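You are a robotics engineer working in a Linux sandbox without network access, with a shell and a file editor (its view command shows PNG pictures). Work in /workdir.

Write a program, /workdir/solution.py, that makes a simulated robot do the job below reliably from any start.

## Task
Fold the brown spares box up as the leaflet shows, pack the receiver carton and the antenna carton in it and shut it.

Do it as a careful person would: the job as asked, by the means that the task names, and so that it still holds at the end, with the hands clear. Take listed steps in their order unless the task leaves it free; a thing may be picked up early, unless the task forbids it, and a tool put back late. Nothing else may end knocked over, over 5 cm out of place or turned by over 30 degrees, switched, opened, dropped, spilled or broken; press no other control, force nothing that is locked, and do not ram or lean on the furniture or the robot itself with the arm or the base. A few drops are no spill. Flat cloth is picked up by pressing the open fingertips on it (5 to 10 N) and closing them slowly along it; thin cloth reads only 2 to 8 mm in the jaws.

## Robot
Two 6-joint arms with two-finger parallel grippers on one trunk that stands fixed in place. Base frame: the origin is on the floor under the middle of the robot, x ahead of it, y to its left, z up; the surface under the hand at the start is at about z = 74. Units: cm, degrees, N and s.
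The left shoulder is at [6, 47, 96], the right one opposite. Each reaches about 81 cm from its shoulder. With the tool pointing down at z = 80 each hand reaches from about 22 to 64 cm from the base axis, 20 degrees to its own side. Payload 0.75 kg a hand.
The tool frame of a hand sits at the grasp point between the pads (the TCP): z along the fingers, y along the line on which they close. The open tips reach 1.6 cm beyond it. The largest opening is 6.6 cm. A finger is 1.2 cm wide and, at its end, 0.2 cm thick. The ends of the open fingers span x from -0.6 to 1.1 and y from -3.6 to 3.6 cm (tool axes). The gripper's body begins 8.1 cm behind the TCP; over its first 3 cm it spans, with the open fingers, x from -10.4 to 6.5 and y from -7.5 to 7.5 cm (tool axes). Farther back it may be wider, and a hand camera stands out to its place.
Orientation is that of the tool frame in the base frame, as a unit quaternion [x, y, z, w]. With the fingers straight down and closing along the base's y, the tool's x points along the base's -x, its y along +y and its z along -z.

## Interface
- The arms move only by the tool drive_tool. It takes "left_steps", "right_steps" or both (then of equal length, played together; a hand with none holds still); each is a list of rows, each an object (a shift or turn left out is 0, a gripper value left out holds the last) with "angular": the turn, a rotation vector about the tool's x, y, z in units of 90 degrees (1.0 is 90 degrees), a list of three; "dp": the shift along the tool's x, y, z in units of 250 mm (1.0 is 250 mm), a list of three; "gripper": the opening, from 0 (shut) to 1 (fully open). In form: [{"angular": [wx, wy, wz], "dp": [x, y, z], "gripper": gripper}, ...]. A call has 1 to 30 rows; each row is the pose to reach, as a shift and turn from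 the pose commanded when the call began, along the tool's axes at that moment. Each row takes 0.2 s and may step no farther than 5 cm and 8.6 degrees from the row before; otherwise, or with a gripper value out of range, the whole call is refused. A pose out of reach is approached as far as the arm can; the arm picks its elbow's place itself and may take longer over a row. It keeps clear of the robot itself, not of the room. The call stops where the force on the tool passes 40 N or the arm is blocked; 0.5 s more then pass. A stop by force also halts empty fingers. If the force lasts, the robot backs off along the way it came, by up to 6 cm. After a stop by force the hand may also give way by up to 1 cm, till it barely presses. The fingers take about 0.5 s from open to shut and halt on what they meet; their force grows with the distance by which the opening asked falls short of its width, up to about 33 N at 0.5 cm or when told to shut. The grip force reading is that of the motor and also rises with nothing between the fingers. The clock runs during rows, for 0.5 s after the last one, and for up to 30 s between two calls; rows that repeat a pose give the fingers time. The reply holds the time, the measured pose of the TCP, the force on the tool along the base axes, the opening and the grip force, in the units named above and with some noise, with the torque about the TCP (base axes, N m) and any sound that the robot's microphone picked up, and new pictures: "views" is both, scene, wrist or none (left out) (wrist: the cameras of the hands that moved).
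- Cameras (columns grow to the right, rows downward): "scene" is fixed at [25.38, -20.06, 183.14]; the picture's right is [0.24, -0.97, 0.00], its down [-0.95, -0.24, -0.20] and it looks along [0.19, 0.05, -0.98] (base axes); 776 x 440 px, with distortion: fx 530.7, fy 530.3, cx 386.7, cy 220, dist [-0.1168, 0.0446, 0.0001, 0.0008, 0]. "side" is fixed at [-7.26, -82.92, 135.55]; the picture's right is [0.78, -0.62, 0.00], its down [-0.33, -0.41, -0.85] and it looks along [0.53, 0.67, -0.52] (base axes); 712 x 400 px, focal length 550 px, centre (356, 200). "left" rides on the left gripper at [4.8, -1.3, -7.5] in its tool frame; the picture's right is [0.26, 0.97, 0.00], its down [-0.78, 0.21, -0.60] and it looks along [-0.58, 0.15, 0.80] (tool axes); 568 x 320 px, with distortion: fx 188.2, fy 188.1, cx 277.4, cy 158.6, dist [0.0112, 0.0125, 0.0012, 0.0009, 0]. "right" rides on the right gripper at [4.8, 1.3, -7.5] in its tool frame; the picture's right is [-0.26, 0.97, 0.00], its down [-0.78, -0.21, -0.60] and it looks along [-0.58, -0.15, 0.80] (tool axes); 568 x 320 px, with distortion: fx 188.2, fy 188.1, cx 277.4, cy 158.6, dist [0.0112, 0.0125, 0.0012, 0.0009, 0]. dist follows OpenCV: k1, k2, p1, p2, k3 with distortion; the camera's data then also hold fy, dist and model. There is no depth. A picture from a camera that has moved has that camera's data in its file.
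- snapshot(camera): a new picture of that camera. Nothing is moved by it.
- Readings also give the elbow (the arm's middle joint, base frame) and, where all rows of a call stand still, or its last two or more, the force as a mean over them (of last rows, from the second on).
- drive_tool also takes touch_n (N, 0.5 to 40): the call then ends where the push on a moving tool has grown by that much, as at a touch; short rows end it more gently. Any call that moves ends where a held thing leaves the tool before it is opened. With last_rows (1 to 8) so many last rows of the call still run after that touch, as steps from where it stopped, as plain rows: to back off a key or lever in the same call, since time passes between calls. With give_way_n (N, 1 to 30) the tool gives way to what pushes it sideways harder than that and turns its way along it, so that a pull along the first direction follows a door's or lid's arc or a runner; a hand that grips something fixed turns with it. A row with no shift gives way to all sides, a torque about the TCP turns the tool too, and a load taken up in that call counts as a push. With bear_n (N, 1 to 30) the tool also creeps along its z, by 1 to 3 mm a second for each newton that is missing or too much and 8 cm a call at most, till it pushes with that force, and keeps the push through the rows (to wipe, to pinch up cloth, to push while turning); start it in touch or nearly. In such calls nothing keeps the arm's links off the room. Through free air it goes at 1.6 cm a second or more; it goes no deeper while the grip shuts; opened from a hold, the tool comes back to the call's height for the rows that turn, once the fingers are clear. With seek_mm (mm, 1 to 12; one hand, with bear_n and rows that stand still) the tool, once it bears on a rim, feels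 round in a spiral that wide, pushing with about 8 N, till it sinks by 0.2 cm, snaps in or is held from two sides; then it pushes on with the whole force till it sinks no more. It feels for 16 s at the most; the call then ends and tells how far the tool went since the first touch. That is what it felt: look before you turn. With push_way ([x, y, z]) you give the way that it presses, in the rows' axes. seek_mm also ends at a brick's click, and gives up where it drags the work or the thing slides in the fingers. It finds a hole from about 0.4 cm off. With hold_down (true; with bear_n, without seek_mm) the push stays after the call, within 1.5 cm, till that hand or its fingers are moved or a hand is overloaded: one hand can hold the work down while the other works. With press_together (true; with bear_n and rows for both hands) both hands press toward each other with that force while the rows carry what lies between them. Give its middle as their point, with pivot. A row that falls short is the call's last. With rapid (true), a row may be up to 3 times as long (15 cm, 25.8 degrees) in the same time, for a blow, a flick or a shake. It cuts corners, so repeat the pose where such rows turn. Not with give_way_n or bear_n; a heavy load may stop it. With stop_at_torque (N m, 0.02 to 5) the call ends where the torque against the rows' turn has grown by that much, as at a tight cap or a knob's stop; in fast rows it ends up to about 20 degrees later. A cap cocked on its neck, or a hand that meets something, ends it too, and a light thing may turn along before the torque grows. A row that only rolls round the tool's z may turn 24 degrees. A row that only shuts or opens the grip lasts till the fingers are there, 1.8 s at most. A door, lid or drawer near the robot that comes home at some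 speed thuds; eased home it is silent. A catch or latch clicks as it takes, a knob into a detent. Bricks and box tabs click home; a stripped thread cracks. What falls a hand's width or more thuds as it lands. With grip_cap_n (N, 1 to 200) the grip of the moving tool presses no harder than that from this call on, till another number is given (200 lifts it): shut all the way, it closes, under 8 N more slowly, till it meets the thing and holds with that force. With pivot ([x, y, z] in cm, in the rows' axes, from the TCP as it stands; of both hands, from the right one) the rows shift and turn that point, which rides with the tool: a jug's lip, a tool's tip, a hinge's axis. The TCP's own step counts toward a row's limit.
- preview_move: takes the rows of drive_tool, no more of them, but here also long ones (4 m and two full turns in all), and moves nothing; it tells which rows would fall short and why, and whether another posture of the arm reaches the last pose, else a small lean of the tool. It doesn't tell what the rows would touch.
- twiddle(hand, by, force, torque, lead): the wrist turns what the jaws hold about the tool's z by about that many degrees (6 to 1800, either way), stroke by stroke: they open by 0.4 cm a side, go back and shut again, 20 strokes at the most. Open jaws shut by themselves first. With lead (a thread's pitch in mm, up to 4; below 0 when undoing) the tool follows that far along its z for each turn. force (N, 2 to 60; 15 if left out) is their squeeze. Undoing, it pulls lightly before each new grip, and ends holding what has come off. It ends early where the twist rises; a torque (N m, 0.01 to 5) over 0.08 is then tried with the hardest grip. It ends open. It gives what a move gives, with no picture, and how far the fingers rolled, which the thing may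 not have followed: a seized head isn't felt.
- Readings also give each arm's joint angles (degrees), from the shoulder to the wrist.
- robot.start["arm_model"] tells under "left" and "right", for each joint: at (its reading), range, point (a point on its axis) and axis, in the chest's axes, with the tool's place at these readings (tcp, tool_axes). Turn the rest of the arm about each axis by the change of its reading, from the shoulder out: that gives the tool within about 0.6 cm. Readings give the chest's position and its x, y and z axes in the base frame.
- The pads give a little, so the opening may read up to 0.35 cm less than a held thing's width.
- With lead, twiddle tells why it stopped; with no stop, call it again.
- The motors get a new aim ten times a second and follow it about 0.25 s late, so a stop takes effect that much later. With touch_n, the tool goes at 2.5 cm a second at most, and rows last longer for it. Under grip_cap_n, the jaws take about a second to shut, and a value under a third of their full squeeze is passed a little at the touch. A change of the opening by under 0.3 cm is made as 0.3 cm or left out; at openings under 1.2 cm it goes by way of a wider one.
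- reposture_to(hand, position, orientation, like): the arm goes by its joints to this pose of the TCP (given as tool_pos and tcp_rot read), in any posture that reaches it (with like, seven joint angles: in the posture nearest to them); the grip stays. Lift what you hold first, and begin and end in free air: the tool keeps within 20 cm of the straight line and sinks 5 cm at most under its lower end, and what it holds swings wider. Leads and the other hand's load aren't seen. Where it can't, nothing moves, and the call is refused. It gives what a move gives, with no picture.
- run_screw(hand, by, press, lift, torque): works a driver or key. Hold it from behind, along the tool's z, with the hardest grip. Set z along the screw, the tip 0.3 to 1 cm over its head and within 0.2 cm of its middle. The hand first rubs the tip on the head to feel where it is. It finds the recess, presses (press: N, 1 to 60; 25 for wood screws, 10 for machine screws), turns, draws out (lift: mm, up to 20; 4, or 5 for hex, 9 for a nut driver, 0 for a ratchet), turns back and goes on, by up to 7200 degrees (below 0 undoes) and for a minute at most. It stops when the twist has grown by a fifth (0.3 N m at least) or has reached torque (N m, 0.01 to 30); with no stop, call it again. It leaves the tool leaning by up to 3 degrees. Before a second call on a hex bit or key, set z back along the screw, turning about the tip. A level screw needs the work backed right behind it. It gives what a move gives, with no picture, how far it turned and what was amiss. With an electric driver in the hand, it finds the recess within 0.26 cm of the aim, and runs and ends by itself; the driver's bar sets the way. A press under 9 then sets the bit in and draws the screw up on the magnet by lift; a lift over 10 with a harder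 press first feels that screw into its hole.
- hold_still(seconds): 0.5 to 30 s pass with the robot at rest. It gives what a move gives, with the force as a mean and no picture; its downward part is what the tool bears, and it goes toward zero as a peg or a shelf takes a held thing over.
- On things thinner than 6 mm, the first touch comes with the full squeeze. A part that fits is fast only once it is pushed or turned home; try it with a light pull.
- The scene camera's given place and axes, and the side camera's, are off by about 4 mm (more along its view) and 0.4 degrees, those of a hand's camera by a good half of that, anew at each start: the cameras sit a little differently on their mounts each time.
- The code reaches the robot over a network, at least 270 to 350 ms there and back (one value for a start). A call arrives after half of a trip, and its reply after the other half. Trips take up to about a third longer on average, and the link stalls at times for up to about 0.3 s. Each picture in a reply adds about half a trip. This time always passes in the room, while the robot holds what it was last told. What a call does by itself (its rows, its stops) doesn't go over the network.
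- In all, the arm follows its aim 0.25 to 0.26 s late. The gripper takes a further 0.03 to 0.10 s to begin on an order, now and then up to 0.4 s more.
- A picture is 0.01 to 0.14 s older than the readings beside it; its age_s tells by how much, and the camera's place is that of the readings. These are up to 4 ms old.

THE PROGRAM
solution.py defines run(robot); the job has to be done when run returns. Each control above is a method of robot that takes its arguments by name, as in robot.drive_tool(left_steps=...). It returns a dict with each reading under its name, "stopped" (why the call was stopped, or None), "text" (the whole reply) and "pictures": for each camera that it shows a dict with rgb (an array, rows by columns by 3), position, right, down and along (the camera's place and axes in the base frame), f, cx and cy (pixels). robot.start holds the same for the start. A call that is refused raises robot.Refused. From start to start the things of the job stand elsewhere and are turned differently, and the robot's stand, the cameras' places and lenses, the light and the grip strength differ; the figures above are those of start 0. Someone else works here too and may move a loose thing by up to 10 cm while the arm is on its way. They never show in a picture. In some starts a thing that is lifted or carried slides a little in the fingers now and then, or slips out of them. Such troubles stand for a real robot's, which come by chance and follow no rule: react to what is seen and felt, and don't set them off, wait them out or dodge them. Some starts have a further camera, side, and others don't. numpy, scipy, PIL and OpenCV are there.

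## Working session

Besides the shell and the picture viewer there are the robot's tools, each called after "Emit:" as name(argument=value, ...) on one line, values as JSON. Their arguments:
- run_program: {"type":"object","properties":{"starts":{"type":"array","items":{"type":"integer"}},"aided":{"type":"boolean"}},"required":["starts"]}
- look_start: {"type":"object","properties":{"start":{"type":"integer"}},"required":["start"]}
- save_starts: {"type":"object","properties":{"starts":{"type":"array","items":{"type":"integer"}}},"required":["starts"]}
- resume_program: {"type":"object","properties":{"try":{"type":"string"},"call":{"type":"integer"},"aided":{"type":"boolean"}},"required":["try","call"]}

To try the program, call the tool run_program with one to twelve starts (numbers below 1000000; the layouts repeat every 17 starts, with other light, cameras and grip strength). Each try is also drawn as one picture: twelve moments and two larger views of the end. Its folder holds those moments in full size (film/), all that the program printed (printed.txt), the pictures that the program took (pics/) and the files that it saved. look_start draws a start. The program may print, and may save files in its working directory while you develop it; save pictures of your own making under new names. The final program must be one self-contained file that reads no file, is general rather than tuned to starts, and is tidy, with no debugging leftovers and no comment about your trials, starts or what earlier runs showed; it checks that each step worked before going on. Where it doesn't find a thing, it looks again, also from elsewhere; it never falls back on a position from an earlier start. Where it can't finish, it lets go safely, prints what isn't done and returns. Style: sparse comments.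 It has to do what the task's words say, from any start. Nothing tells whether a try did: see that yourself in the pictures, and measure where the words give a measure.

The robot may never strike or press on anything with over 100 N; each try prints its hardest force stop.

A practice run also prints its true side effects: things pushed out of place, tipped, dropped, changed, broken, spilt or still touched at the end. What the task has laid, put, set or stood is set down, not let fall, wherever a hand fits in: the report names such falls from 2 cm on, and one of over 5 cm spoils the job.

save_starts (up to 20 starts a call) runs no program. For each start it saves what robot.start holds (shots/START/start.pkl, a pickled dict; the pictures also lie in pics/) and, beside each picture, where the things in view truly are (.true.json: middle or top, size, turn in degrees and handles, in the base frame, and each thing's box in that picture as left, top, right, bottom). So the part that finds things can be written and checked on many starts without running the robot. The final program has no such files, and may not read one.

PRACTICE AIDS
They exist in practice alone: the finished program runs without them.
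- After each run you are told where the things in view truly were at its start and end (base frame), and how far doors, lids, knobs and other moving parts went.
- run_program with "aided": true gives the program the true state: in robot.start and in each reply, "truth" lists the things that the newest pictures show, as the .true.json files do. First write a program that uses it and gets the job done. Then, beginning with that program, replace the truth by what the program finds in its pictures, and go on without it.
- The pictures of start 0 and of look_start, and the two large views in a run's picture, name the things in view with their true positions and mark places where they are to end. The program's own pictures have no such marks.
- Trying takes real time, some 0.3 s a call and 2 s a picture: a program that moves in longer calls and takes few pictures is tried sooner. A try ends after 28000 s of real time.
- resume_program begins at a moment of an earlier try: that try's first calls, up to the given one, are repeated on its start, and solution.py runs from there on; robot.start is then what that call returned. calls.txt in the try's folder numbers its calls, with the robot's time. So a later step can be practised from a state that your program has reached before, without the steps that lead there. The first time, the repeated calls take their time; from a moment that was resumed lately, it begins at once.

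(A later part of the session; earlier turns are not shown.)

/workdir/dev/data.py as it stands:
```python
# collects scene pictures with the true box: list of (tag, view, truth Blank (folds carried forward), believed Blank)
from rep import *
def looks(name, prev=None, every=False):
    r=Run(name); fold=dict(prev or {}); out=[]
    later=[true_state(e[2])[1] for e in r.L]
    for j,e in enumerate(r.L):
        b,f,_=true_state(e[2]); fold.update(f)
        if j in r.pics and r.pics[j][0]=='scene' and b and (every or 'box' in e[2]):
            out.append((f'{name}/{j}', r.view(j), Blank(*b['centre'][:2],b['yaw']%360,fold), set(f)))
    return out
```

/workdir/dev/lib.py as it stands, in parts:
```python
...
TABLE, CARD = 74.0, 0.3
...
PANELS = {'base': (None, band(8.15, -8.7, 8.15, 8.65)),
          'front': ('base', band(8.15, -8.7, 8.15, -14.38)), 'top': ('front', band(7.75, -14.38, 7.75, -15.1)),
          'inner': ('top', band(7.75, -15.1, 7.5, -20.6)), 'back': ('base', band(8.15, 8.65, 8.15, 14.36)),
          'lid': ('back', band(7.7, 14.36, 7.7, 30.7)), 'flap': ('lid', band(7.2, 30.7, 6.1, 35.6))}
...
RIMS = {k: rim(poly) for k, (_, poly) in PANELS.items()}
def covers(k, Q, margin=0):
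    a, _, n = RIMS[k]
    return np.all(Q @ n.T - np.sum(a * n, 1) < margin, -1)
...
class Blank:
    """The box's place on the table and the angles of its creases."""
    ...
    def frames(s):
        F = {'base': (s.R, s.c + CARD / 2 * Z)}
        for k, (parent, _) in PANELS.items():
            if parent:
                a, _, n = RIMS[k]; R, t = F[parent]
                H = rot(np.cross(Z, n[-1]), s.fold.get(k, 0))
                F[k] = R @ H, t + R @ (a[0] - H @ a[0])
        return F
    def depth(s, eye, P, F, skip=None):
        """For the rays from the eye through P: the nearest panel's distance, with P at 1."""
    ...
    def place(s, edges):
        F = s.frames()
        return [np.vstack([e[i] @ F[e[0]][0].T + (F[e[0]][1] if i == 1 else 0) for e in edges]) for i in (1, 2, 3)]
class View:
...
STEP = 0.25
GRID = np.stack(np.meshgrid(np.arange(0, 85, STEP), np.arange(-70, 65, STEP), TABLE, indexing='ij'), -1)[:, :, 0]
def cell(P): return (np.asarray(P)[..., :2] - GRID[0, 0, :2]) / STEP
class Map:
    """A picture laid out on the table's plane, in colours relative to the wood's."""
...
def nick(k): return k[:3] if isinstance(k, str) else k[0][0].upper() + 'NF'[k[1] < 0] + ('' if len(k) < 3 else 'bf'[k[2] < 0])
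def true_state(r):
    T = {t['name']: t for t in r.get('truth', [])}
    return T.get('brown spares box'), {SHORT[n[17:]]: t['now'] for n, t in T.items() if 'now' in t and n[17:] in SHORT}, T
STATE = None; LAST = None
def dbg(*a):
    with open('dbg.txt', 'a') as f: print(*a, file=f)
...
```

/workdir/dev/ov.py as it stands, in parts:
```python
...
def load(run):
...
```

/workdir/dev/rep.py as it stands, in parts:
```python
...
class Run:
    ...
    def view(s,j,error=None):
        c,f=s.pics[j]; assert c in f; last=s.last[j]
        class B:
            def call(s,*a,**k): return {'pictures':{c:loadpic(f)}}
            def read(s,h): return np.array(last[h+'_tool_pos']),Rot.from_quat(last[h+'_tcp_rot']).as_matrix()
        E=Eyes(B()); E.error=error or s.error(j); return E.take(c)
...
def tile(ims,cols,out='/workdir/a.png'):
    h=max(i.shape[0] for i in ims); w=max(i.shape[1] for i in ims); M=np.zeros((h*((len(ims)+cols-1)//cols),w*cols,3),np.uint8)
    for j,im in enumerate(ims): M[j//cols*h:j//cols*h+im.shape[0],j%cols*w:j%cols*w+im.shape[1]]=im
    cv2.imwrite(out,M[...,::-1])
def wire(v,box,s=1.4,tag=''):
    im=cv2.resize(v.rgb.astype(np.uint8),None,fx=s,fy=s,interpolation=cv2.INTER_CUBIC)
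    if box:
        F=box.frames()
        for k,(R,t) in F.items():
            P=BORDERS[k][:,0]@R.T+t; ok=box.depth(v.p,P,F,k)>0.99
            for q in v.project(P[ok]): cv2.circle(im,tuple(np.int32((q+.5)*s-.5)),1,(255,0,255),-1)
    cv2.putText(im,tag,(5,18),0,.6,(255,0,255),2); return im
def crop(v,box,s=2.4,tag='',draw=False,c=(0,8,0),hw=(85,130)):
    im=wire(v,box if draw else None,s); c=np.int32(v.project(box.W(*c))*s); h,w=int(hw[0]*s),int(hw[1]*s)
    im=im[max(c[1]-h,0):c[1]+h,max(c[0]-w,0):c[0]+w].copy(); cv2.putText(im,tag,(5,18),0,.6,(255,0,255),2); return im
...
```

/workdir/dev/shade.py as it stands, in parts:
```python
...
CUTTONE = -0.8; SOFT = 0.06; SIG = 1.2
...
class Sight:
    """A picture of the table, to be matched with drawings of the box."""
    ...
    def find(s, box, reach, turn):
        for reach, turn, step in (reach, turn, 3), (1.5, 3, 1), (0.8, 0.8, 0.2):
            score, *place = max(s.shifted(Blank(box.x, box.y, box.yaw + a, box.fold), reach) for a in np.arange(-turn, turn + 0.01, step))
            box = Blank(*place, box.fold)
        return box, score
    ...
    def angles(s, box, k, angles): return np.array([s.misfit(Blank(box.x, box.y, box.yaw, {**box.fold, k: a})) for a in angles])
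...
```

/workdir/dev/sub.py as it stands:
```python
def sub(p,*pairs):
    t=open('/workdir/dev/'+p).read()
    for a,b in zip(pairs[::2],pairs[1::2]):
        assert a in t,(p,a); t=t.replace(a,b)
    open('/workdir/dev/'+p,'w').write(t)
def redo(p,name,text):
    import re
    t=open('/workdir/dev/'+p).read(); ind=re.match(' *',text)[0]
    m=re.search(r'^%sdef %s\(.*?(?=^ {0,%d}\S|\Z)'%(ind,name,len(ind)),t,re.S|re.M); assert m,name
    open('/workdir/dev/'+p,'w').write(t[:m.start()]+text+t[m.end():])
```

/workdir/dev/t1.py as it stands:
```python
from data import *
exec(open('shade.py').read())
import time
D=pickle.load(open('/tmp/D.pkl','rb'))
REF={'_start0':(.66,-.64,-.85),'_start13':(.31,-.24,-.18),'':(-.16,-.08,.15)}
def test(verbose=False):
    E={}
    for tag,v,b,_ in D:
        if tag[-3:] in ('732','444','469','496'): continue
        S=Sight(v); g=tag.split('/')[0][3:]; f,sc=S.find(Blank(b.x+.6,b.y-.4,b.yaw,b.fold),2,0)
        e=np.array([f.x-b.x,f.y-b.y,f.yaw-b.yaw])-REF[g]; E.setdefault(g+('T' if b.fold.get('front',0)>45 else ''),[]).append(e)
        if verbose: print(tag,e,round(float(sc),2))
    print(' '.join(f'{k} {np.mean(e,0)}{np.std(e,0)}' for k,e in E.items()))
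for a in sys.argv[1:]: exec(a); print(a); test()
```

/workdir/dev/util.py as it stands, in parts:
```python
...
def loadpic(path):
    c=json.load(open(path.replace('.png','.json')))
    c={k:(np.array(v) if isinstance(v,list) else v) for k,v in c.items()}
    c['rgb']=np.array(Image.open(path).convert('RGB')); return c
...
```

```bash
cd /workdir/dev; python3 t1.py "SIG=0.7;SOFT=0.15;CUTTONE=-0.5" "CUTTONE=-0.35" "SIG=0.4;CUTTONE=-0.45"; cat > t2.py <<'EOF'
from data import *
exec(open('shade.py').read())
SIG=0.7;SOFT=0.15;CUTTONE=-0.45
D=pickle.load(open('/tmp/D.pkl','rb'))
for a in sys.argv[1:]: exec(a)
for tag,v,b,_ in D:
    if tag[-3:] in ('732','444','469','496','443','585','150','177','191'): continue
    S=Sight(v); f,sc=S.find(Blank(b.x+.6,b.y-.4,b.yaw,b.fold),2,0); out=[]
    ks=[('side',1),('side',-1)]*(b.fold.get('front',0)<45)+[('ear',u,v) for u in (1,-1) for v in (1,-1) if b.fold.get(('side',u),0)>50 and (v>0 or b.fold.get('front',0)<45)]+['front','back','lid','flap',('wing',1),('wing',-1)]*(b.fold.get('front',0)>45)
    for k in ks:
        A=np.arange(0,121,5); m=S.angles(f,k,A); t=b.fold.get(k,0); far=abs(A-t)>25
        out.append(f'{nick(k)}={t:.0f}:{A[m.argmin()]}({m[far].min()-m[~far].min():.0f})')
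    print(tag[3:],f'{sc:.2f}',*out)
EOF
python3 t2.py
```

```text
SIG=0.7;SOFT=0.15;CUTTONE=-0.5
_start0 [ 0.03  0.03 -0.12][0.07 0.05 0.31] _start13 [-0.06  0.06  0.23][0.03 0.05 0.26] _start13T [-0.05  0.    0.05][0.04 0.03 0.17] T [-0.05 -0.13 -0.12][0.05 0.04 0.25]
CUTTONE=-0.35
_start0 [ 0.05  0.04 -0.18][0.07 0.05 0.33] _start13 [-0.05  0.06  0.21][0.03 0.05 0.25] _start13T [-0.01  0.02 -0.04][0.03 0.03 0.19] T [-0.02 -0.12 -0.15][0.05 0.03 0.24]
SIG=0.4;CUTTONE=-0.45
_start0 [ 0.02  0.03 -0.06][0.07 0.02 0.26] _start13 [-0.04  0.06  0.15][0.03 0.05 0.19] _start13T [-0.01  0.03 -0.05][0.03 0.04 0.18] T [-0.03 -0.1  -0.12][0.05 0.03 0.2 ]
_start0/129 0.52 SN=0:40(-2) SF=0:0(5)
_start0/237 0.61 SN=0:35(-4) SF=74:75(198) EFb=0:0(72) EFf=0:5(57)
_start0/268 0.69 SN=21:40(5) SF=73:75(195) EFb=0:0(69) EFf=0:0(63)
_start0/304 0.52 SN=78:70(3) SF=73:75(174) ENb=-1:0(11) ENf=-1:5(15) EFb=0:0(68) EFf=0:0(61)
_start0/323 0.52 SN=78:70(5) SF=73:75(176) ENb=-1:0(11) ENf=-1:0(21) EFb=0:0(70) EFf=0:0(54)
_start0/346 0.60 SN=73:65(7) SF=68:70(163) ENb=80:80(30) ENf=-1:0(30) EFb=79:80(32) EFf=0:0(47)
_start13/104 0.44 SN=0:0(8) SF=0:0(8)
_start13/221 0.65 SN=0:0(6) SF=75:75(185) EFb=0:0(65) EFf=0:0(61)
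_start13/242 0.67 SN=21:10(40) SF=75:75(176) EFb=0:0(59) EFf=0:0(63)
_start13/297 0.60 SN=77:55(2) SF=75:75(161) ENb=-0:0(11) ENf=-1:0(27) EFb=0:0(62) EFf=0:0(57)
_start13/320 0.55 SN=74:60(6) SF=69:65(149) ENb=79:80(10) ENf=-0:0(27) EFb=80:80(28) EFf=0:0(43)
_start13/343 0.65 SN=74:65(25) SF=68:65(165) ENb=79:80(11) ENf=80:80(47) EFb=80:80(28) EFf=78:75(60)
_start13/408 0.83 ENb=77:75(31) EFb=78:80(29) fro=90:90(65) bac=-0:0(83) lid=0:0(77) fla=0:5(9) WN=0:35(-0) WF=0:0(3)
_start13/431 0.84 ENb=89:85(22) EFb=90:85(49) fro=90:90(60) bac=-0:0(97) lid=0:0(78) fla=0:0(6) WN=0:20(0) WF=0:0(2)
_start13/474 0.80 ENb=88:85(29) EFb=89:90(45) fro=90:90(63) bac=0:0(82) lid=-0:0(66) fla=21:15(11) WN=0:5(1) WF=0:15(2)
_start13/498 0.79 ENb=89:90(31) EFb=90:90(41) fro=90:90(68) bac=0:0(78) lid=-1:0(54) fla=22:10(11) WN=0:10(1) WF=0:10(1)
_start13/531 0.80 ENb=89:90(29) EFb=90:90(47) fro=90:90(64) bac=0:0(80) lid=-0:0(54) fla=22:0(10) WN=0:0(0) WF=19:20(13)
_start13/555 0.80 ENb=89:90(31) EFb=90:90(46) fro=90:90(65) bac=0:0(235) lid=-0:0(245) fla=22:0(9) WN=0:0(0) WF=91:90(76)
_start13/606 0.79 ENb=89:90(22) EFb=89:90(44) fro=90:90(55) bac=0:0(247) lid=-0:0(256) fla=22:0(10) WN=21:15(11) WF=91:90(94)
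_start13/630 0.85 ENb=89:90(22) EFb=89:90(47) fro=90:90(66) bac=0:0(411) lid=-0:0(388) fla=22:10(7) WN=94:95(51) WF=91:90(96)
_start13/652 0.84 ENb=89:90(32) EFb=89:90(54) fro=90:90(60) bac=0:0(361) lid=-0:0(351) fla=54:50(2) WN=94:95(51) WF=91:90(92)
_start13/688 0.82 ENb=89:90(14) EFb=89:90(50) fro=90:90(57) bac=1:0(362) lid=-1:0(347) fla=54:45(4) WN=94:95(50) WF=91:90(94)
/343 0.73 ENb=76:75(27) EFb=71:95(11) fro=90:90(58) bac=0:0(112) lid=-0:0(85) fla=0:0(11) WN=0:0(25) WF=0:0(8)
/373 0.72 ENb=76:75(21) EFb=71:85(26) fro=90:90(62) bac=-0:0(101) lid=0:0(67) fla=21:100(-8) WN=0:0(24) WF=0:0(6)
/393 0.72 ENb=76:75(33) EFb=71:85(26) fro=90:90(57) bac=-0:0(103) lid=0:0(76) fla=21:100(-5) WN=20:0(38) WF=0:10(2)
/412 0.71 ENb=76:75(33) EFb=71:70(33) fro=90:90(62) bac=-0:5(80) lid=0:5(66) fla=21:100(-1) WN=20:15(28) WF=13:15(6)
/501 0.69 ENb=76:75(30) EFb=75:75(37) fro=90:90(42) bac=-0:0(243) lid=4:5(204) fla=57:35(2) WN=88:90(12) WF=90:85(66)
/513 0.74 ENb=91:90(33) EFb=90:90(57) fro=90:90(62) bac=0:0(277) lid=-1:0(217) fla=56:0(-2) WN=88:90(15) WF=90:85(55)
/561 0.87 ENb=90:80(8) EFb=90:80(4) fro=90:85(41) bac=88:90(263) lid=94:95(276) fla=85:70(1) WN=88:75(16) WF=89:120(-0)
```

```bash
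cd /workdir/dev; cat > shade.py <<'EOF'
RAYS = GRID + np.random.default_rng(0).uniform(-0.5, 0.5, GRID.shape) * [STEP, STEP, 0]
CUT = {k: ~np.any([covers(j, (a + b) / 2 + 0.05 * n, 0.01) for j in PANELS], 0) for k, (a, b, n) in RIMS.items()}
def render(box, eye, ground):
    """Draws the box's brightness (log, relative to the table) over the ground, on the table's grid as seen from the eye."""
    tone = ground.copy(); nearest = np.full(tone.shape, np.inf)
    for k, (R, t) in box.frames().items():
        a, _, n = RIMS[k]; C = a @ R.T + t - eye
        C = cell(eye + C * (TABLE - eye[2]) / np.minimum(C[:, 2:], -1)).astype(int)
        part = tuple(map(slice, np.maximum(C.min(0) - 3, 0), np.maximum(C.max(0) + 5, 0)))
        N = np.vstack([Z, -Z, n]) @ R.T; rate = (RAYS[part] - eye) @ N.T
        m = (np.r_[CARD / 2, CARD / 2, np.sum(a * n, 1)] + N @ (t - eye)) / rate
        enter = np.where(rate < 0, m, 0); depth = enter.max(-1)
        hit = (depth < np.where(rate > 0, m, np.inf).min(-1)) & (depth < nearest[part])
        shade = np.where(np.r_[0, 0, CUT[k]], -0.45, -0.23 - 0.65 * np.clip(1 - N[:, 2], 0, 1) ** 1.7)
        nearest[part][hit] = depth[hit]; tone[part][hit] = shade[enter.argmax(-1)[hit]]
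    return tone
def slopes(tone, blur):
    tone = cv2.GaussianBlur(tone, (0, 0), blur); G = cv2.merge([cv2.Sobel(tone, -1, 1, 0), cv2.Sobel(tone, -1, 0, 1)]) / 8
    return G / (np.hypot(G[..., :1], G[..., 1:]) + 0.1)
def summit(a, b, c): return np.clip((a - c) / min(2 * (a - 2 * b + c), -1e-9), -1, 1)
def table_edge(view):
    M = Map(view)
    return GRID[np.argmax(np.mean((M.warm & (M.lum > -0.4))[:, 40:-40], 1) > 0.55), 0, 0]
class Sight:
    """A picture of the table, to be matched with drawings of the box."""
    def __init__(s, view, edge):
        M = Map(view); s.eye = view.p; s.ground = np.float32(-1.2 * (GRID[..., 0] < edge))
        hand = cv2.dilate(np.uint8(~M.seen | (M.lum < -1.2) & (M.yellow < -0.2) & (s.ground == 0)), np.ones((7, 7)))
        s.clear = np.float32((hand == 0) & (abs(GRID[..., 0] - edge) > 1.6))[..., None]
        s.slopes = slopes(np.float32(M.lum), 0.5) * s.clear
    def drawn(s, box): return slopes(render(box, s.eye, s.ground), 0.95) * s.clear
    def shifted(s, box, reach):
        """The best match (1 is perfect) of the box within reach of its place, and that place."""
        G = s.drawn(box); x, y, w, h = cv2.boundingRect(np.uint8(G.any(-1))); r = int(reach / STEP)
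        near = cv2.copyMakeBorder(s.slopes, r, r, r, r, cv2.BORDER_CONSTANT)[y:y + h + 2 * r, x:x + w + 2 * r]
        S = cv2.matchTemplate(near, G[y:y + h, x:x + w], cv2.TM_CCORR) / np.sum(G * G)
        i, j = np.add(np.unravel_index(np.argmax(S[1:-1, 1:-1]), (2 * r - 1,) * 2), 1)
        return S[i, j], box.x + (i - r + summit(*S[i - 1:i + 2, j])) * STEP, box.y + (j - r + summit(*S[i, j - 1:j + 2])) * STEP, box.yaw
    def find(s, box, reach, turn):
        for reach, turn, step in (reach, turn, 2), (1.5, 2.4, 0.8), (0.8, 0.6, 0.2):
            score, *place = max(s.shifted(Blank(box.x, box.y, box.yaw + a, box.fold), reach) for a in np.arange(-turn, turn + 0.01, step))
            box = Blank(*place, box.fold)
        return box, score
    def misfit(s, box): return np.sum((s.drawn(box) - s.slopes) ** 2)
    def angles(s, box, k, angles): return np.array([s.misfit(Blank(box.x, box.y, box.yaw, {**box.fold, k: a})) for a in angles])
EOF
sed -i 's/S=Sight(v)/S=Sight(v,table_edge(v))/; /^SIG=/d' t1.py t2.py; python3 t1.py pass; python3 t2.py | cut -c1-150; cat util.py | head -12; ls ../shots/0 ../shots/0/pics
```

```text
pass
_start0 [-0.04  0.05 -0.01][0.06 0.04 0.32] _start13 [-0.07  0.04  0.08][0.04 0.03 0.22] _start13T [-0.02  0.01 -0.  ][0.04 0.04 0.19] T [-0.04 -0.12 -0.18][0.05 0.04 0.2 ]
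_start0/129 0.88 SN=0:0(263) SF=0:0(10)
_start0/237 0.98 SN=0:5(281) SF=74:75(295) EFb=0:0(109) EFf=0:0(93)
_start0/268 0.97 SN=21:20(270) SF=73:75(291) EFb=0:0(104) EFf=0:0(95)
_start0/304 0.91 SN=78:80(24) SF=73:70(256) ENb=-1:5(9) ENf=-1:0(12) EFb=0:0(112) EFf=0:0(91)
_start0/323 0.91 SN=78:80(9) SF=73:70(270) ENb=-1:10(5) ENf=-1:0(11) EFb=0:0(107) EFf=0:0(86)
_start0/346 0.91 SN=73:75(18) SF=68:65(241) ENb=80:80(25) ENf=-1:0(12) EFb=79:80(50) EFf=0:0(78)
_start13/104 0.84 SN=0:0(201) SF=0:5(10)
_start13/221 0.90 SN=0:0(212) SF=75:75(285) EFb=0:0(102) EFf=0:0(95)
_start13/242 0.89 SN=21:20(195) SF=75:75(282) EFb=0:0(92) EFf=0:0(97)
_start13/297 0.86 SN=77:75(136) SF=75:75(264) ENb=-0:5(6) ENf=-1:0(54) EFb=0:0(96) EFf=0:0(89)
_start13/320 0.84 SN=74:70(158) SF=69:70(217) ENb=79:80(5) ENf=-0:0(64) EFb=80:80(43) EFf=0:0(71)
_start13/343 0.86 SN=74:75(150) SF=68:65(233) ENb=79:80(7) ENf=80:80(75) EFb=80:80(47) EFf=78:75(95)
_start13/408 0.90 ENb=77:75(51) EFb=78:75(47) fro=90:90(118) bac=-0:0(277) lid=0:0(236) fla=0:10(13) WN=0:0(91) WF=0:0(3)
_start13/431 0.90 ENb=89:85(40) EFb=90:85(78) fro=90:90(110) bac=-0:0(285) lid=0:0(238) fla=0:10(9) WN=0:0(94) WF=0:5(2)
_start13/474 0.84 ENb=88:90(45) EFb=89:90(73) fro=90:90(105) bac=0:0(236) lid=-0:0(201) fla=21:0(12) WN=0:0(84) WF=0:5(3)
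_start13/498 0.83 ENb=89:90(53) EFb=90:90(68) fro=90:90(111) bac=0:0(221) lid=-1:0(156) fla=22:10(15) WN=0:5(84) WF=0:10(1)
_start13/531 0.85 ENb=89:90(48) EFb=90:90(79) fro=90:90(103) bac=0:0(247) lid=-0:0(173) fla=22:10(14) WN=0:5(86) WF=19:15(24)
_start13/555 0.85 ENb=89:90(53) EFb=90:90(74) fro=90:90(109) bac=0:0(434) lid=-0:0(454) fla=22:10(13) WN=0:5(90) WF=91:90(109)
_start13/606 0.82 ENb=89:90(37) EFb=89:90(74) fro=90:90(89) bac=0:0(395) lid=-0:0(393) fla=22:0(13) WN=21:25(30) WF=91:90(138)
_start13/630 0.85 ENb=89:90(38) EFb=89:90(77) fro=90:90(109) bac=0:0(606) lid=-0:0(580) fla=22:10(10) WN=94:95(74) WF=91:90(142)
_start13/652 0.85 ENb=89:90(52) EFb=89:90(82) fro=90:90(102) bac=0:0(538) lid=-0:0(512) fla=54:50(8) WN=94:95(76) WF=91:90(136)
_start13/688 0.82 ENb=89:90(25) EFb=89:90(77) fro=90:90(93) bac=1:0(536) lid=-1:0(514) fla=54:50(8) WN=94:95(74) WF=91:90(137)
/343 0.74 ENb=76:75(42) EFb=71:90(21) fro=90:90(101) bac=0:0(192) lid=-0:0(145) fla=0:0(19) WN=0:0(42) WF=0:5(12)
/373 0.73 ENb=76:75(36) EFb=71:85(44) fro=90:90(98) bac=-0:5(170) lid=0:5(107) fla=21:100(-11) WN=0:5(40) WF=0:5(8)
/393 0.72 ENb=76:75(52) EFb=71:85(40) fro=90:90(94) bac=-0:0(176) lid=0:0(125) fla=21:100(-11) WN=20:0(60) WF=0:15(3)
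/412 0.72 ENb=76:75(52) EFb=71:70(52) fro=90:90(103) bac=-0:5(138) lid=0:5(112) fla=21:100(-5) WN=20:15(47) WF=13:25(8)
/501 0.71 ENb=76:75(48) EFb=75:75(56) fro=90:90(73) bac=-0:0(395) lid=4:5(331) fla=57:35(4) WN=88:90(24) WF=90:85(103)
/513 0.75 ENb=91:90(53) EFb=90:90(88) fro=90:90(106) bac=0:0(434) lid=-1:0(346) fla=56:0(-6) WN=88:90(28) WF=90:85(84)
/561 0.86 ENb=90:80(12) EFb=90:80(6) fro=90:85(63) bac=88:90(411) lid=94:95(403) fla=85:60(-0) WN=88:80(17) WF=89:70(0)
import json,glob,pickle,numpy as np,cv2
from PIL import Image
np.set_printoptions(precision=2, suppress=True, linewidth=170)
def loadpic(path):
    c=json.load(open(path.replace('.png','.json')))
    c={k:(np.array(v) if isinstance(v,list) else v) for k,v in c.items()}
    c['rgb']=np.array(Image.open(path).convert('RGB')); return c
def proj(c,P):
    P=np.asarray(P,float)-c['position']; z=P@c['along']; x=P@c['right']/z; y=P@c['down']/z
    d=c.get('dist')
    if d is not None:
        r=x*x+y*y; k=1+d[0]*r+d[1]*r*r+d[4]*r**3
../shots/0:
pics
start.pkl

../shots/0/pics:
000_left.json
000_left.png
000_left.true.json
000_right.json
000_right.png
000_right.true.json
000_scene.json
000_scene.png
000_scene.true.json
000_side.json
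000_side.png
000_side.true.json
```

```bash
cd /workdir/dev; cat > t3.py <<'EOF'
from data import *
exec(open('shade.py').read())
import time,json
for i in range(17):
    v=View(loadpic(f'../shots/{i}/pics/000_scene.png')); T=json.load(open(f'../shots/{i}/pics/000_scene.true.json'))
    T=T if isinstance(T,list) else T['things']; b=[t for t in T if t['name']=='brown spares box'][0]
    t0=time.time(); e=table_edge(v); S=Sight(v,e); S0=Sight(v,e); S0.ground*=0; S0.clear=S0.clear*0+1
    f,sc=S0.find(Blank(42,-10,180),35,180); f,s2=S.find(f,2,2)
    print(i,e,np.array([f.x-b['centre'][0],f.y-b['centre'][1],(f.yaw-b['yaw']+180)%360-180]),f'{sc:.2f} {s2:.2f} {time.time()-t0:.1f}', v.p, v.f[0].round())
EOF
python3 t3.py
```

```text
0 28.75 [-0.06 -0.18  0.2 ] 0.59 0.65 5.1 [ 25.38 -20.06 183.14] 531.0
1 20.25 [ 19.35 -24.56 -63.4 ] 0.39 0.40 4.7 [ -2.45  -2.25 215.08] 531.0
2 23.5 [-0.51  0.6   0.2 ] 0.51 0.65 4.7 [ 13.18  12.93 177.46] 425.0
3 20.5 [15.68 41.83  8.  ] 0.36 0.37 4.7 [ -3.19   3.79 210.98] 531.0
4 23.75 [-0.47 -0.65 -0.6 ] 0.67 0.71 4.9 [ 56.82 -26.49 179.9 ] 422.0
5 28.75 [-0.06  0.37 -0.4 ] 0.51 0.63 4.8 [ 31.42  13.1  177.84] 473.0
6 18.75 [-0.64  0.17  0.8 ] 0.38 0.33 5.5 [ 20.56 -29.13 170.82] 366.0
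7 23.25 [-0.41 -0.73 -0.2 ] 0.52 0.62 4.8 [ 22.7    9.07 177.72] 410.0
8 19.5 [-0.32  0.14  0.  ] 0.66 0.75 5.0 [ 48.99 -14.88 181.63] 428.0
9 21.75 [ 0.26 -0.13  0.6 ] 0.42 0.31 5.0 [ 55.64 -27.55 212.79] 531.0
10 23.0 [-0.76 -0.18  0.2 ] 0.45 0.70 5.0 [ 11.88  -6.1  172.46] 436.0
11 19.25 [0.13 0.86 0.2 ] 0.70 0.76 4.8 [ 46.66 -25.62 216.47] 466.0
12 19.0 [-0.19 -0.46  0.8 ] 0.41 0.24 4.7 [ 12.64  16.21 176.78] 441.0
13 30.0 [-5.06 12.76 24.6 ] 0.34 0.26 4.6 [  1.68 -10.88 226.51] 531.0
14 19.0 [  3.14 -20.6  -22.6 ] 0.28 0.29 4.9 [ 15.49  -9.93 179.37] 531.0
15 21.0 [ 1.08 -1.42  0.8 ] 0.62 0.69 5.1 [-11.69  -4.99 206.89] 531.0
16 18.75 [-0.18 -0.41  0.6 ] 0.51 0.33 4.7 [ 43.06 -19.81 178.84] 410.0
```

```bash
cd /workdir/dev; python3 - <<'EOF'
from sub import *
sub('shade.py',"~M.seen | (M.lum < -1.2) & (M.yellow < -0.2) & (s.ground == 0)), np.ones((7, 7))","~M.seen | ((M.red < -0.12) | (M.yellow < -0.2)) & (s.ground == 0)), np.ones((7, 7))",
"    M = Map(view)\n    return GRID[np.argmax(np.mean((M.warm & (M.lum > -0.4))[:, 40:-40], 1) > 0.55), 0, 0]",
"    M = Map(view); bare = np.mean(M.warm & (M.lum > -0.4), 1)[:140]\n    return GRID[np.argmax(bare[6:] - bare[:-6]) + 3, 0, 0]")
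sub('t3.py',"S0=Sight(v,e); S0.ground*=0; S0.clear=S0.clear*0+1","S0=Sight(v,e); S0.ground*=0; S0.clear=S0.clear*0+1; S0.slopes*=(GRID[...,:1]>e)")
EOF
python3 t3.py; python3 t1.py pass;  python3 t2.py | cut -c1-150 | sed -n '4,6p;10,13p;20,30p'
```

```text
0 29.0 [-0.06 -0.17  0.2 ] 0.58 0.71 5.2 [ 25.38 -20.06 183.14] 531.0
1 20.25 [0.61 0.78 0.  ] 0.31 0.30 4.7 [ -2.45  -2.25 215.08] 531.0
2 22.75 [-0.5   0.59  0.2 ] 0.48 0.69 4.6 [ 13.18  12.93 177.46] 425.0
3 20.0 [0.94 0.14 0.8 ] 0.35 0.52 4.6 [ -3.19   3.79 210.98] 531.0
4 23.25 [-0.45 -0.65 -0.6 ] 0.70 0.76 4.6 [ 56.82 -26.49 179.9 ] 422.0
5 29.25 [-0.07  0.38 -0.4 ] 0.51 0.69 4.9 [ 31.42  13.1  177.84] 473.0
6 18.25 [-0.6   0.15  0.8 ] 0.36 0.46 4.9 [ 20.56 -29.13 170.82] 366.0
7 22.5 [-0.42 -0.72 -0.2 ] 0.53 0.72 5.0 [ 22.7    9.07 177.72] 410.0
8 18.75 [-0.33  0.15  0.  ] 0.66 0.79 5.4 [ 48.99 -14.88 181.63] 428.0
9 18.75 [ 0.2  -0.13  0.4 ] 0.46 0.35 5.0 [ 55.64 -27.55 212.79] 531.0
10 22.5 [-0.7  -0.19 -0.2 ] 0.48 0.73 5.1 [ 11.88  -6.1  172.46] 436.0
11 18.75 [0.08 0.88 0.6 ] 0.69 0.77 5.1 [ 46.66 -25.62 216.47] 466.0
12 18.75 [-0.21 -0.46  0.8 ] 0.40 0.25 5.0 [ 12.64  16.21 176.78] 441.0
13 29.75 [ 1.3  -0.68  0.2 ] 0.44 0.75 4.9 [  1.68 -10.88 226.51] 531.0
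14 19.5 [0.38 0.54 0.  ] 0.30 0.27 4.8 [ 15.49  -9.93 179.37] 531.0
15 20.75 [ 1.09 -1.44  0.6 ] 0.63 0.72 4.9 [-11.69  -4.99 206.89] 531.0
16 18.25 [-0.18 -0.41  0.6 ] 0.48 0.34 5.2 [ 43.06 -19.81 178.84] 410.0
pass
_start0 [-0.03  0.04 -0.01][0.05 0.03 0.28] _start13 [-0.07  0.04  0.05][0.03 0.03 0.17] _start13T [-0.02  0.01 -0.  ][0.03 0.04 0.24] T [-0.04 -0.12 -0.18][0.05 0.04 0.2 ]
_start0/304 0.92 SN=78:75(13) SF=73:70(254) ENb=-1:0(10) ENf=-1:0(13) EFb=0:0(111) EFf=0:0(91)
_start0/323 0.92 SN=78:50(-3) SF=73:70(279) ENb=-1:0(8) ENf=-1:5(16) EFb=0:0(107) EFf=0:0(88)
_start0/346 0.91 SN=73:70(14) SF=68:65(233) ENb=80:80(31) ENf=-1:5(18) EFb=79:80(51) EFf=0:0(78)
_start13/297 0.84 SN=77:60(83) SF=75:75(262) ENb=-0:0(7) ENf=-1:0(50) EFb=0:0(96) EFf=0:0(88)
_start13/320 0.78 SN=74:60(84) SF=69:65(230) ENb=79:75(12) ENf=-0:0(46) EFb=80:80(45) EFf=0:0(70)
_start13/343 0.84 SN=74:70(114) SF=68:65(233) ENb=79:80(17) ENf=80:80(78) EFb=80:80(46) EFf=78:75(93)
_start13/408 0.89 ENb=77:75(51) EFb=78:80(49) fro=90:90(117) bac=-0:0(264) lid=0:0(226) fla=0:10(11) WN=0:5(87) WF=0:5(2)
_start13/630 0.85 ENb=89:90(38) EFb=89:90(77) fro=90:90(109) bac=0:0(606) lid=-0:0(580) fla=22:10(10) WN=94:95(74) WF=91:90(142)
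_start13/652 0.85 ENb=89:90(52) EFb=89:90(82) fro=90:90(102) bac=0:0(538) lid=-0:0(512) fla=54:50(8) WN=94:95(76) WF=91:90(136)
_start13/688 0.82 ENb=89:90(19) EFb=89:90(78) fro=90:90(93) bac=1:0(453) lid=-1:0(511) fla=54:50(8) WN=94:95(75) WF=91:90(136)
/343 0.74 ENb=76:75(42) EFb=71:90(21) fro=90:90(101) bac=0:0(182) lid=-0:0(141) fla=0:0(19) WN=0:0(32) WF=0:5(12)
/373 0.73 ENb=76:75(36) EFb=71:85(44) fro=90:90(98) bac=-0:5(170) lid=0:5(107) fla=21:100(-11) WN=0:5(39) WF=0:5(8)
/393 0.72 ENb=76:75(52) EFb=71:85(40) fro=90:90(94) bac=-0:0(176) lid=0:0(125) fla=21:100(-11) WN=20:0(60) WF=0:15(3)
/412 0.72 ENb=76:75(53) EFb=71:70(52) fro=90:90(103) bac=-0:5(138) lid=0:5(111) fla=21:100(-5) WN=20:15(44) WF=13:25(9)
/501 0.71 ENb=76:75(48) EFb=75:75(56) fro=90:90(73) bac=-0:0(395) lid=4:5(331) fla=57:35(4) WN=88:90(24) WF=90:85(103)
/513 0.75 ENb=91:90(53) EFb=90:90(88) fro=90:90(106) bac=0:0(434) lid=-1:0(346) fla=56:0(-6) WN=88:90(28) WF=90:85(84)
/561 0.86 ENb=90:80(12) EFb=90:80(6) fro=90:85(63) bac=88:90(411) lid=94:95(403) fla=85:60(-0) WN=88:80(17) WF=89:70(0)
```

```bash
cd /workdir; python3 - <<'EOF'
import pickle,re
for run in ('046_start13','050_start13'):
    L=pickle.load(open(f'runs/{run}/log.pkl','rb')); marks=[(int(m[1]),m[2]) for m in re.finditer(r'== \[(\d+)\] (.*)',open(f'runs/{run}/dbg.txt').read())]+[(len(L)-1,'')]
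    for (a,n),(b,_) in zip(marks,marks[1:]):
        rows=sum(max([len(v) for k,v in e[1].items() if k.endswith('steps')] or [0]) for e in L[a+1:b+1])
        print(n,b-a,'calls',rows,'rows',round(L[b][2]['clock']-L[a][2]['clock']),'s')
L=pickle.load(open(f'runs/050_start13/log.pkl','rb'))
for j in range(409,444):
    e=L[j]; print(j,e[0],{k:len(v) for k,v in e[1].items() if k.endswith('steps')},round(e[2]['clock']-L[j-1][2]['clock'],1),end='; ')
EOF
```

```text
Traceback (most recent call last):
  File "<stdin>", line 6, in <module>
KeyError: 'clock'
```

```bash
cd /workdir; head -5 runs/050_start13/calls.txt | cut -c1-200; python3 - <<'EOF'
import pickle,re
for run in ('046_start13','050_start13'):
    L=pickle.load(open(f'runs/{run}/log.pkl','rb')); marks=[(int(m[1]),m[2]) for m in re.finditer(r'== \[(\d+)\] (.*)',open(f'runs/{run}/dbg.txt').read())]+[(len(L)-1,'')]
    t=0; T=[]
    for e in L: t=e[2].get('clock',t); T.append(t)
    for (a,n),(b,_) in zip(marks,marks[1:]):
        rows=sum(max([len(v) for k,v in e[1].items() if k.endswith('steps')] or [0]) for e in L[a+1:b+1])
        print(n,b-a,'calls',rows,'rows',round(T[b]-T[a]),'s')
for j in range(409,444):
    e=L[j]; print(j,e[0][:4],{k[0]:len(v) for k,v in e[1].items() if k.endswith('steps')},round(T[j]-T[j-1],1),end='; ')
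EOF
```

```text
1 4.1 s drive_tool
2 8.6 s drive_tool
3 9.0 s snapshot
4 12.9 s snapshot
5 17.9 s drive_tool
find the blank 3 calls 35 rows 9 s
learn the arms' errors 29 calls 261 rows 76 s
put the receiver carton aside 16 calls 86 rows 36 s
put the antenna carton aside 25 calls 165 rows 57 s
lay the blank square 30 calls 240 rows 74 s
learn the arms' errors 48 calls 422 rows 121 s
fold the far side up 70 calls 522 rows 175 s
fold the near side up 46 calls 311 rows 107 s
start the inner wall 30 calls 185 rows 63 s
fold the back ears in 23 calls 217 rows 63 s
fold the front ears in 23 calls 219 rows 64 s
roll the front wall over 54 calls 388 rows 126 s
roll the front wall over 65 calls 492 rows 154 s
square the back ears 23 calls 203 rows 60 s
start the flap 43 calls 288 rows 96 s
fold the back wall up 24 calls 219 rows 64 s
fold the far wing in 57 calls 404 rows 132 s
fold the near wing in 75 calls 579 rows 183 s
fold the flap in 22 calls 163 rows 52 s
pack the receiver carton 17 calls 86 rows 32 s
pack the antenna carton 17 calls 85 rows 32 s
raise the lid 20 calls 173 rows 50 s
shut the lid 26 calls 143 rows 49 s
409 driv {'l': 20} 5.8; 410 driv {'l': 9} 2.6; 411 driv {'l': 5} 1.9; 412 driv {'l': 4} 1.7; 413 driv {'l': 3} 1.4; 414 driv {'r': 24} 5.7; 415 driv {'r': 3} 1.5; 416 driv {'r': 6} 2.1; 417 driv {'r': 15} 3.9; 418 driv {'r': 4} 1.6; 419 snap {} 0.0; 420 driv {'r': 10} 3.5; 421 driv {'r': 12} 3.2; 422 driv {'r': 6} 2.1; 423 driv {'r': 15} 3.9; 424 driv {'r': 4} 1.7; 425 snap {} 0.0; 426 driv {'r': 10} 3.3; 427 driv {'l': 5} 1.9; 428 driv {'l': 22} 5.3; 429 driv {'r': 24} 5.7; 430 driv {'r': 2} 1.3; 431 snap {} 0.0; 432 driv {'r': 24} 6.6; 433 driv {'r': 1} 1.0; 434 driv {'r': 9} 2.8; 435 driv {'r': 4} 1.6; 436 driv {'r': 4} 1.7; 437 driv {'r': 3} 1.5; 438 driv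 {'r': 11} 3.2; 439 driv {'r': 3} 1.4; 440 driv {'r': 4} 1.7; 441 driv {'r': 24} 5.7; 442 driv {'r': 9} 2.6; 443 snap {} 0.0; 
```

```bash
cd /workdir; cut -c1-220 runs/044_start10/printed.txt; cut -c1-220 runs/043_start10/printed.txt; python3 - <<'EOF'
import json,numpy as np
for i in range(17):
    o=[]
    T={}
    for c in ('scene','left','right','side'):
        try: t=json.load(open(f'shots/{i}/pics/000_{c}.true.json'))
        except Exception: continue
        for a in (t if isinstance(t,list) else t['things']): T[a['name']]=a
    print(i,[(T[n]['centre'][:2],T[n]['yaw']%180) if n in T else None for n in ('receiver carton','antenna carton')], [(n[:10],a['centre'][:2]) for n,a in T.items() if 'centre' in a and 'spares' not in n and 'carton' not in n and a['centre'][1]<45 and a['centre'][0]<58][:3])
EOF
```

```text
[534] cup | 40.6 5.5 175.0  top=85 fro=90 inn=95 lid=56 bac=90 fla=55 EFb=91 ENb=91 WF=90 WN=88 SF=89 SN=89
[538] cup | 40.7 5.8 175.0  bac=90 fla=55 lid=67 top=85 EFb=91 ENb=91 fro=90 inn=95 WF=90 WN=88 SF=89 SN=89
[540] horn | 40.7 5.8 175.0  bac=90 fla=55 top=85 lid=68 EFb=91 ENb=91 fro=90 inn=95 WF=90 WN=88 SF=89 SN=89
[542] horn | 40.8 5.8 175.0  fla=69 top=85 bac=90 fro=90 inn=95 lid=67 EFb=91 ENb=91 WF=90 WN=88 SF=89 SN=89
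[544] horn [-0.05 -7.72  6.49] | 40.8 5.9 175.0  top=85 fla=104 inn=95 bac=90 fro=90 lid=65 EFb=91 ENb=91 WF=90 WN=88 SF=89 SN=89
[546] in | 40.9 6.1 175.0  top=85 fla=108 bac=90 inn=95 fro=90 lid=66 EFb=90 ENb=91 WF=90 WN=88 SF=89 SN=89
[548] in | 40.9 6.1 175.0  fla=94 top=85 bac=88 inn=95 fro=90 EFb=90 ENb=91 lid=79 WF=90 WN=88 SF=89 SN=89
[552] shut [ 0.33 -6.2   5.65] | 40.9 6.1 175.0  top=85 bac=88 fla=86 inn=95 fro=90 EFb=90 ENb=90 lid=94 WN=88 SN=90 WF=90 SF=90
[556] shut | 40.9 6.1 175.0  top=85 inn=94 fla=85 fro=90 lid=94 WN=88 SN=90 WF=89 SF=90 bac=88 ENb=90 EFb=90
[559] free | 40.8 6.1 175.0  top=85 fro=90 inn=94 fla=85 SN=90 WN=88 lid=94
[561] free | 40.8 6.1 175.0  top=85 fro=90 inn=94 fla=85 SN=90 WN=88 lid=94
[522] lift | 40.6 5.6 175.0  fla=58 top=84 fro=90 inn=95 lid=2 SF=89 WF=90 WN=88 SN=89 EFb=90 ENb=91 bac=32
[525] up | 40.6 5.5 175.0  top=84 fla=66 fro=90 inn=95 lid=39 WF=90 WN=88 SF=89 SN=89 bac=90 EFb=90 ENb=91
[527] rest | 40.6 5.5 175.0  top=84 fla=56 fro=90 inn=95 lid=16 SF=89 WN=88 WF=90 SN=89 EFb=90 ENb=91 bac=30
[530] up | 40.6 5.5 175.0  top=84 fro=90 lid=28 inn=95 fla=56 WF=90 WN=88 SF=89 SN=89 bac=84 EFb=90 ENb=91
[532] bent | 40.6 5.5 175.0  top=84 lid=34 fro=90 inn=95 WF=90 bac=89 WN=88 EFb=90 ENb=91 fla=55 SF=89 SN=89
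[534] cup | 40.6 5.5 175.0  top=85 fro=90 inn=95 lid=56 bac=90 fla=55 EFb=91 ENb=91 WF=90 WN=88 SF=89 SN=89
[538] cup | 40.7 5.8 175.0  bac=90 fla=55 top=85 lid=67 EFb=91 ENb=92 fro=90 inn=95 WF=90 WN=88 SF=89 SN=89
[540] horn | 40.7 5.8 175.0  fla=55 bac=90 top=85 lid=67 EFb=91 ENb=92 fro=90 inn=95 WF=90 WN=88 SF=89 SN=89
[542] horn | 41.0 5.7 174.0  fla=71 top=85 bac=86 fro=90 inn=95 lid=74 EFb=89 ENb=89 WF=90 WN=88 SF=89 SN=89
[544] horn [-1.48 -9.89  6.84] | 41.9 5.2 174.0 t8 top=85 fla=69 fro=90 bac=87 lid=82 EFb=89 ENb=89 WF=89 WN=88 SF=89 SN=89
[546] in | 42.0 5.2 174.0 t7 top=85 fla=68 fro=90 bac=87 lid=82 EFb=89 ENb=89 WF=89 WN=88 SF=89 SN=89
[548] in | 41.4 5.0 175.0  fla=57 top=85 bac=87 fro=90 EFb=89 ENb=89 lid=85 WF=89 WN=88 SF=89 SN=89
[552] shut [ 0.22 -6.24  6.16] | 41.2 5.3 175.0  top=85 fla=-25 bac=88 fro=90 EFb=90 ENb=90 lid=91 WF=89 WN=88 SF=89 SN=89
[556] shut | 41.2 5.3 175.0  top=85 fla=-31 fro=90 lid=92 WN=88 SN=89 WF=89 SF=89 bac=88 ENb=89 EFb=90
[559] free | 41.1 5.6 175.0  fla=-2 top=85 fro=90 inn=94 WN=88 SN=89 lid=59
[561] free | 41.1 5.6 175.0  fla=-2 top=85 fro=90 inn=94 WN=88 SN=89 lid=59
0 [([38.3, 13.6], 153.0), ([53.7, 14.5], 139.0)] []
1 [([28.6, 20.9], 79.0), ([39.1, 15.0], 54.0)] []
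2 [([35.0, 14.5], 133.0), ([45.8, 18.1], 75.0)] [('grey cell ', [54.0, 38.5])]
3 [([28.2, 14.7], 99.0), ([43.1, 16.7], 105.0)] [('grey cell ', [49.0, 33.5])]
4 [([34.9, 8.1], 51.0), ([45.0, 4.9], 84.0)] [('grey cell ', [54.0, 28.5])]
5 [([38.9, 11.6], 9.0), ([53.1, 12.2], 28.0)] []
6 [([31.0, 24.7], 65.0), ([43.6, 30.9], 153.0)] []
7 [([38.5, 20.7], 85.0), ([50.5, 18.5], 127.0)] [('grey cell ', [54.0, 38.5])]
8 [([30.6, 17.0], 118.0), ([41.8, 20.4], 79.0)] [('grey cell ', [49.0, 38.5])]
9 [([33.4, 16.0], 172.0), ([39.6, 7.6], 2.0)] []
10 [([33.3, 29.1], 175.0), ([49.5, 30.0], 77.0)] []
11 [([33.0, 17.8], 72.0), ([43.0, 18.7], 64.0)] [('grey cell ', [49.0, 38.5]), ('blue pack ', [57.7, 38.5])]
12 [([25.2, 24.2], 118.0), ([36.9, 29.8], 119.0)] []
13 [([38.2, 15.1], 54.0), ([61.6, 17.6], 53.0)] []
14 [([28.8, 16.6], 61.0), ([42.6, 17.2], 126.0)] []
15 [([31.3, 11.1], 61.0), ([44.9, 13.2], 51.0)] []
16 [([29.6, 16.3], 148.0), ([41.7, 23.9], 71.0)] []
```

```bash
cd /workdir/dev; python3 - <<'EOF'
from data import *
r=Run('050'); q=Run('044'); print({j:c for j,(c,f) in q.pics.items()})
ims=[wire(r.view(j),None,1.0,str(j)) for j in (708,713,723)]
b=Blank(39.5,8.7,180)
ims+=[crop(r.view(j),b,3,str(j),c=(0,0,0),hw=(55,90)) for j in (714,719,722)]
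b=Blank(40.7,5.8,175)
ims+=[crop(q.view(j),b,3,str(j),c=(0,0,0),hw=(60,95)) for j in (544,548,552)]
tile(ims,3)
EOF
```

```text
{534: 'scene', 538: 'scene', 540: 'left', 542: 'scene', 544: 'scene', 546: 'scene', 548: 'scene', 552: 'scene', 556: 'scene', 559: 'scene', 561: 'scene'}
```

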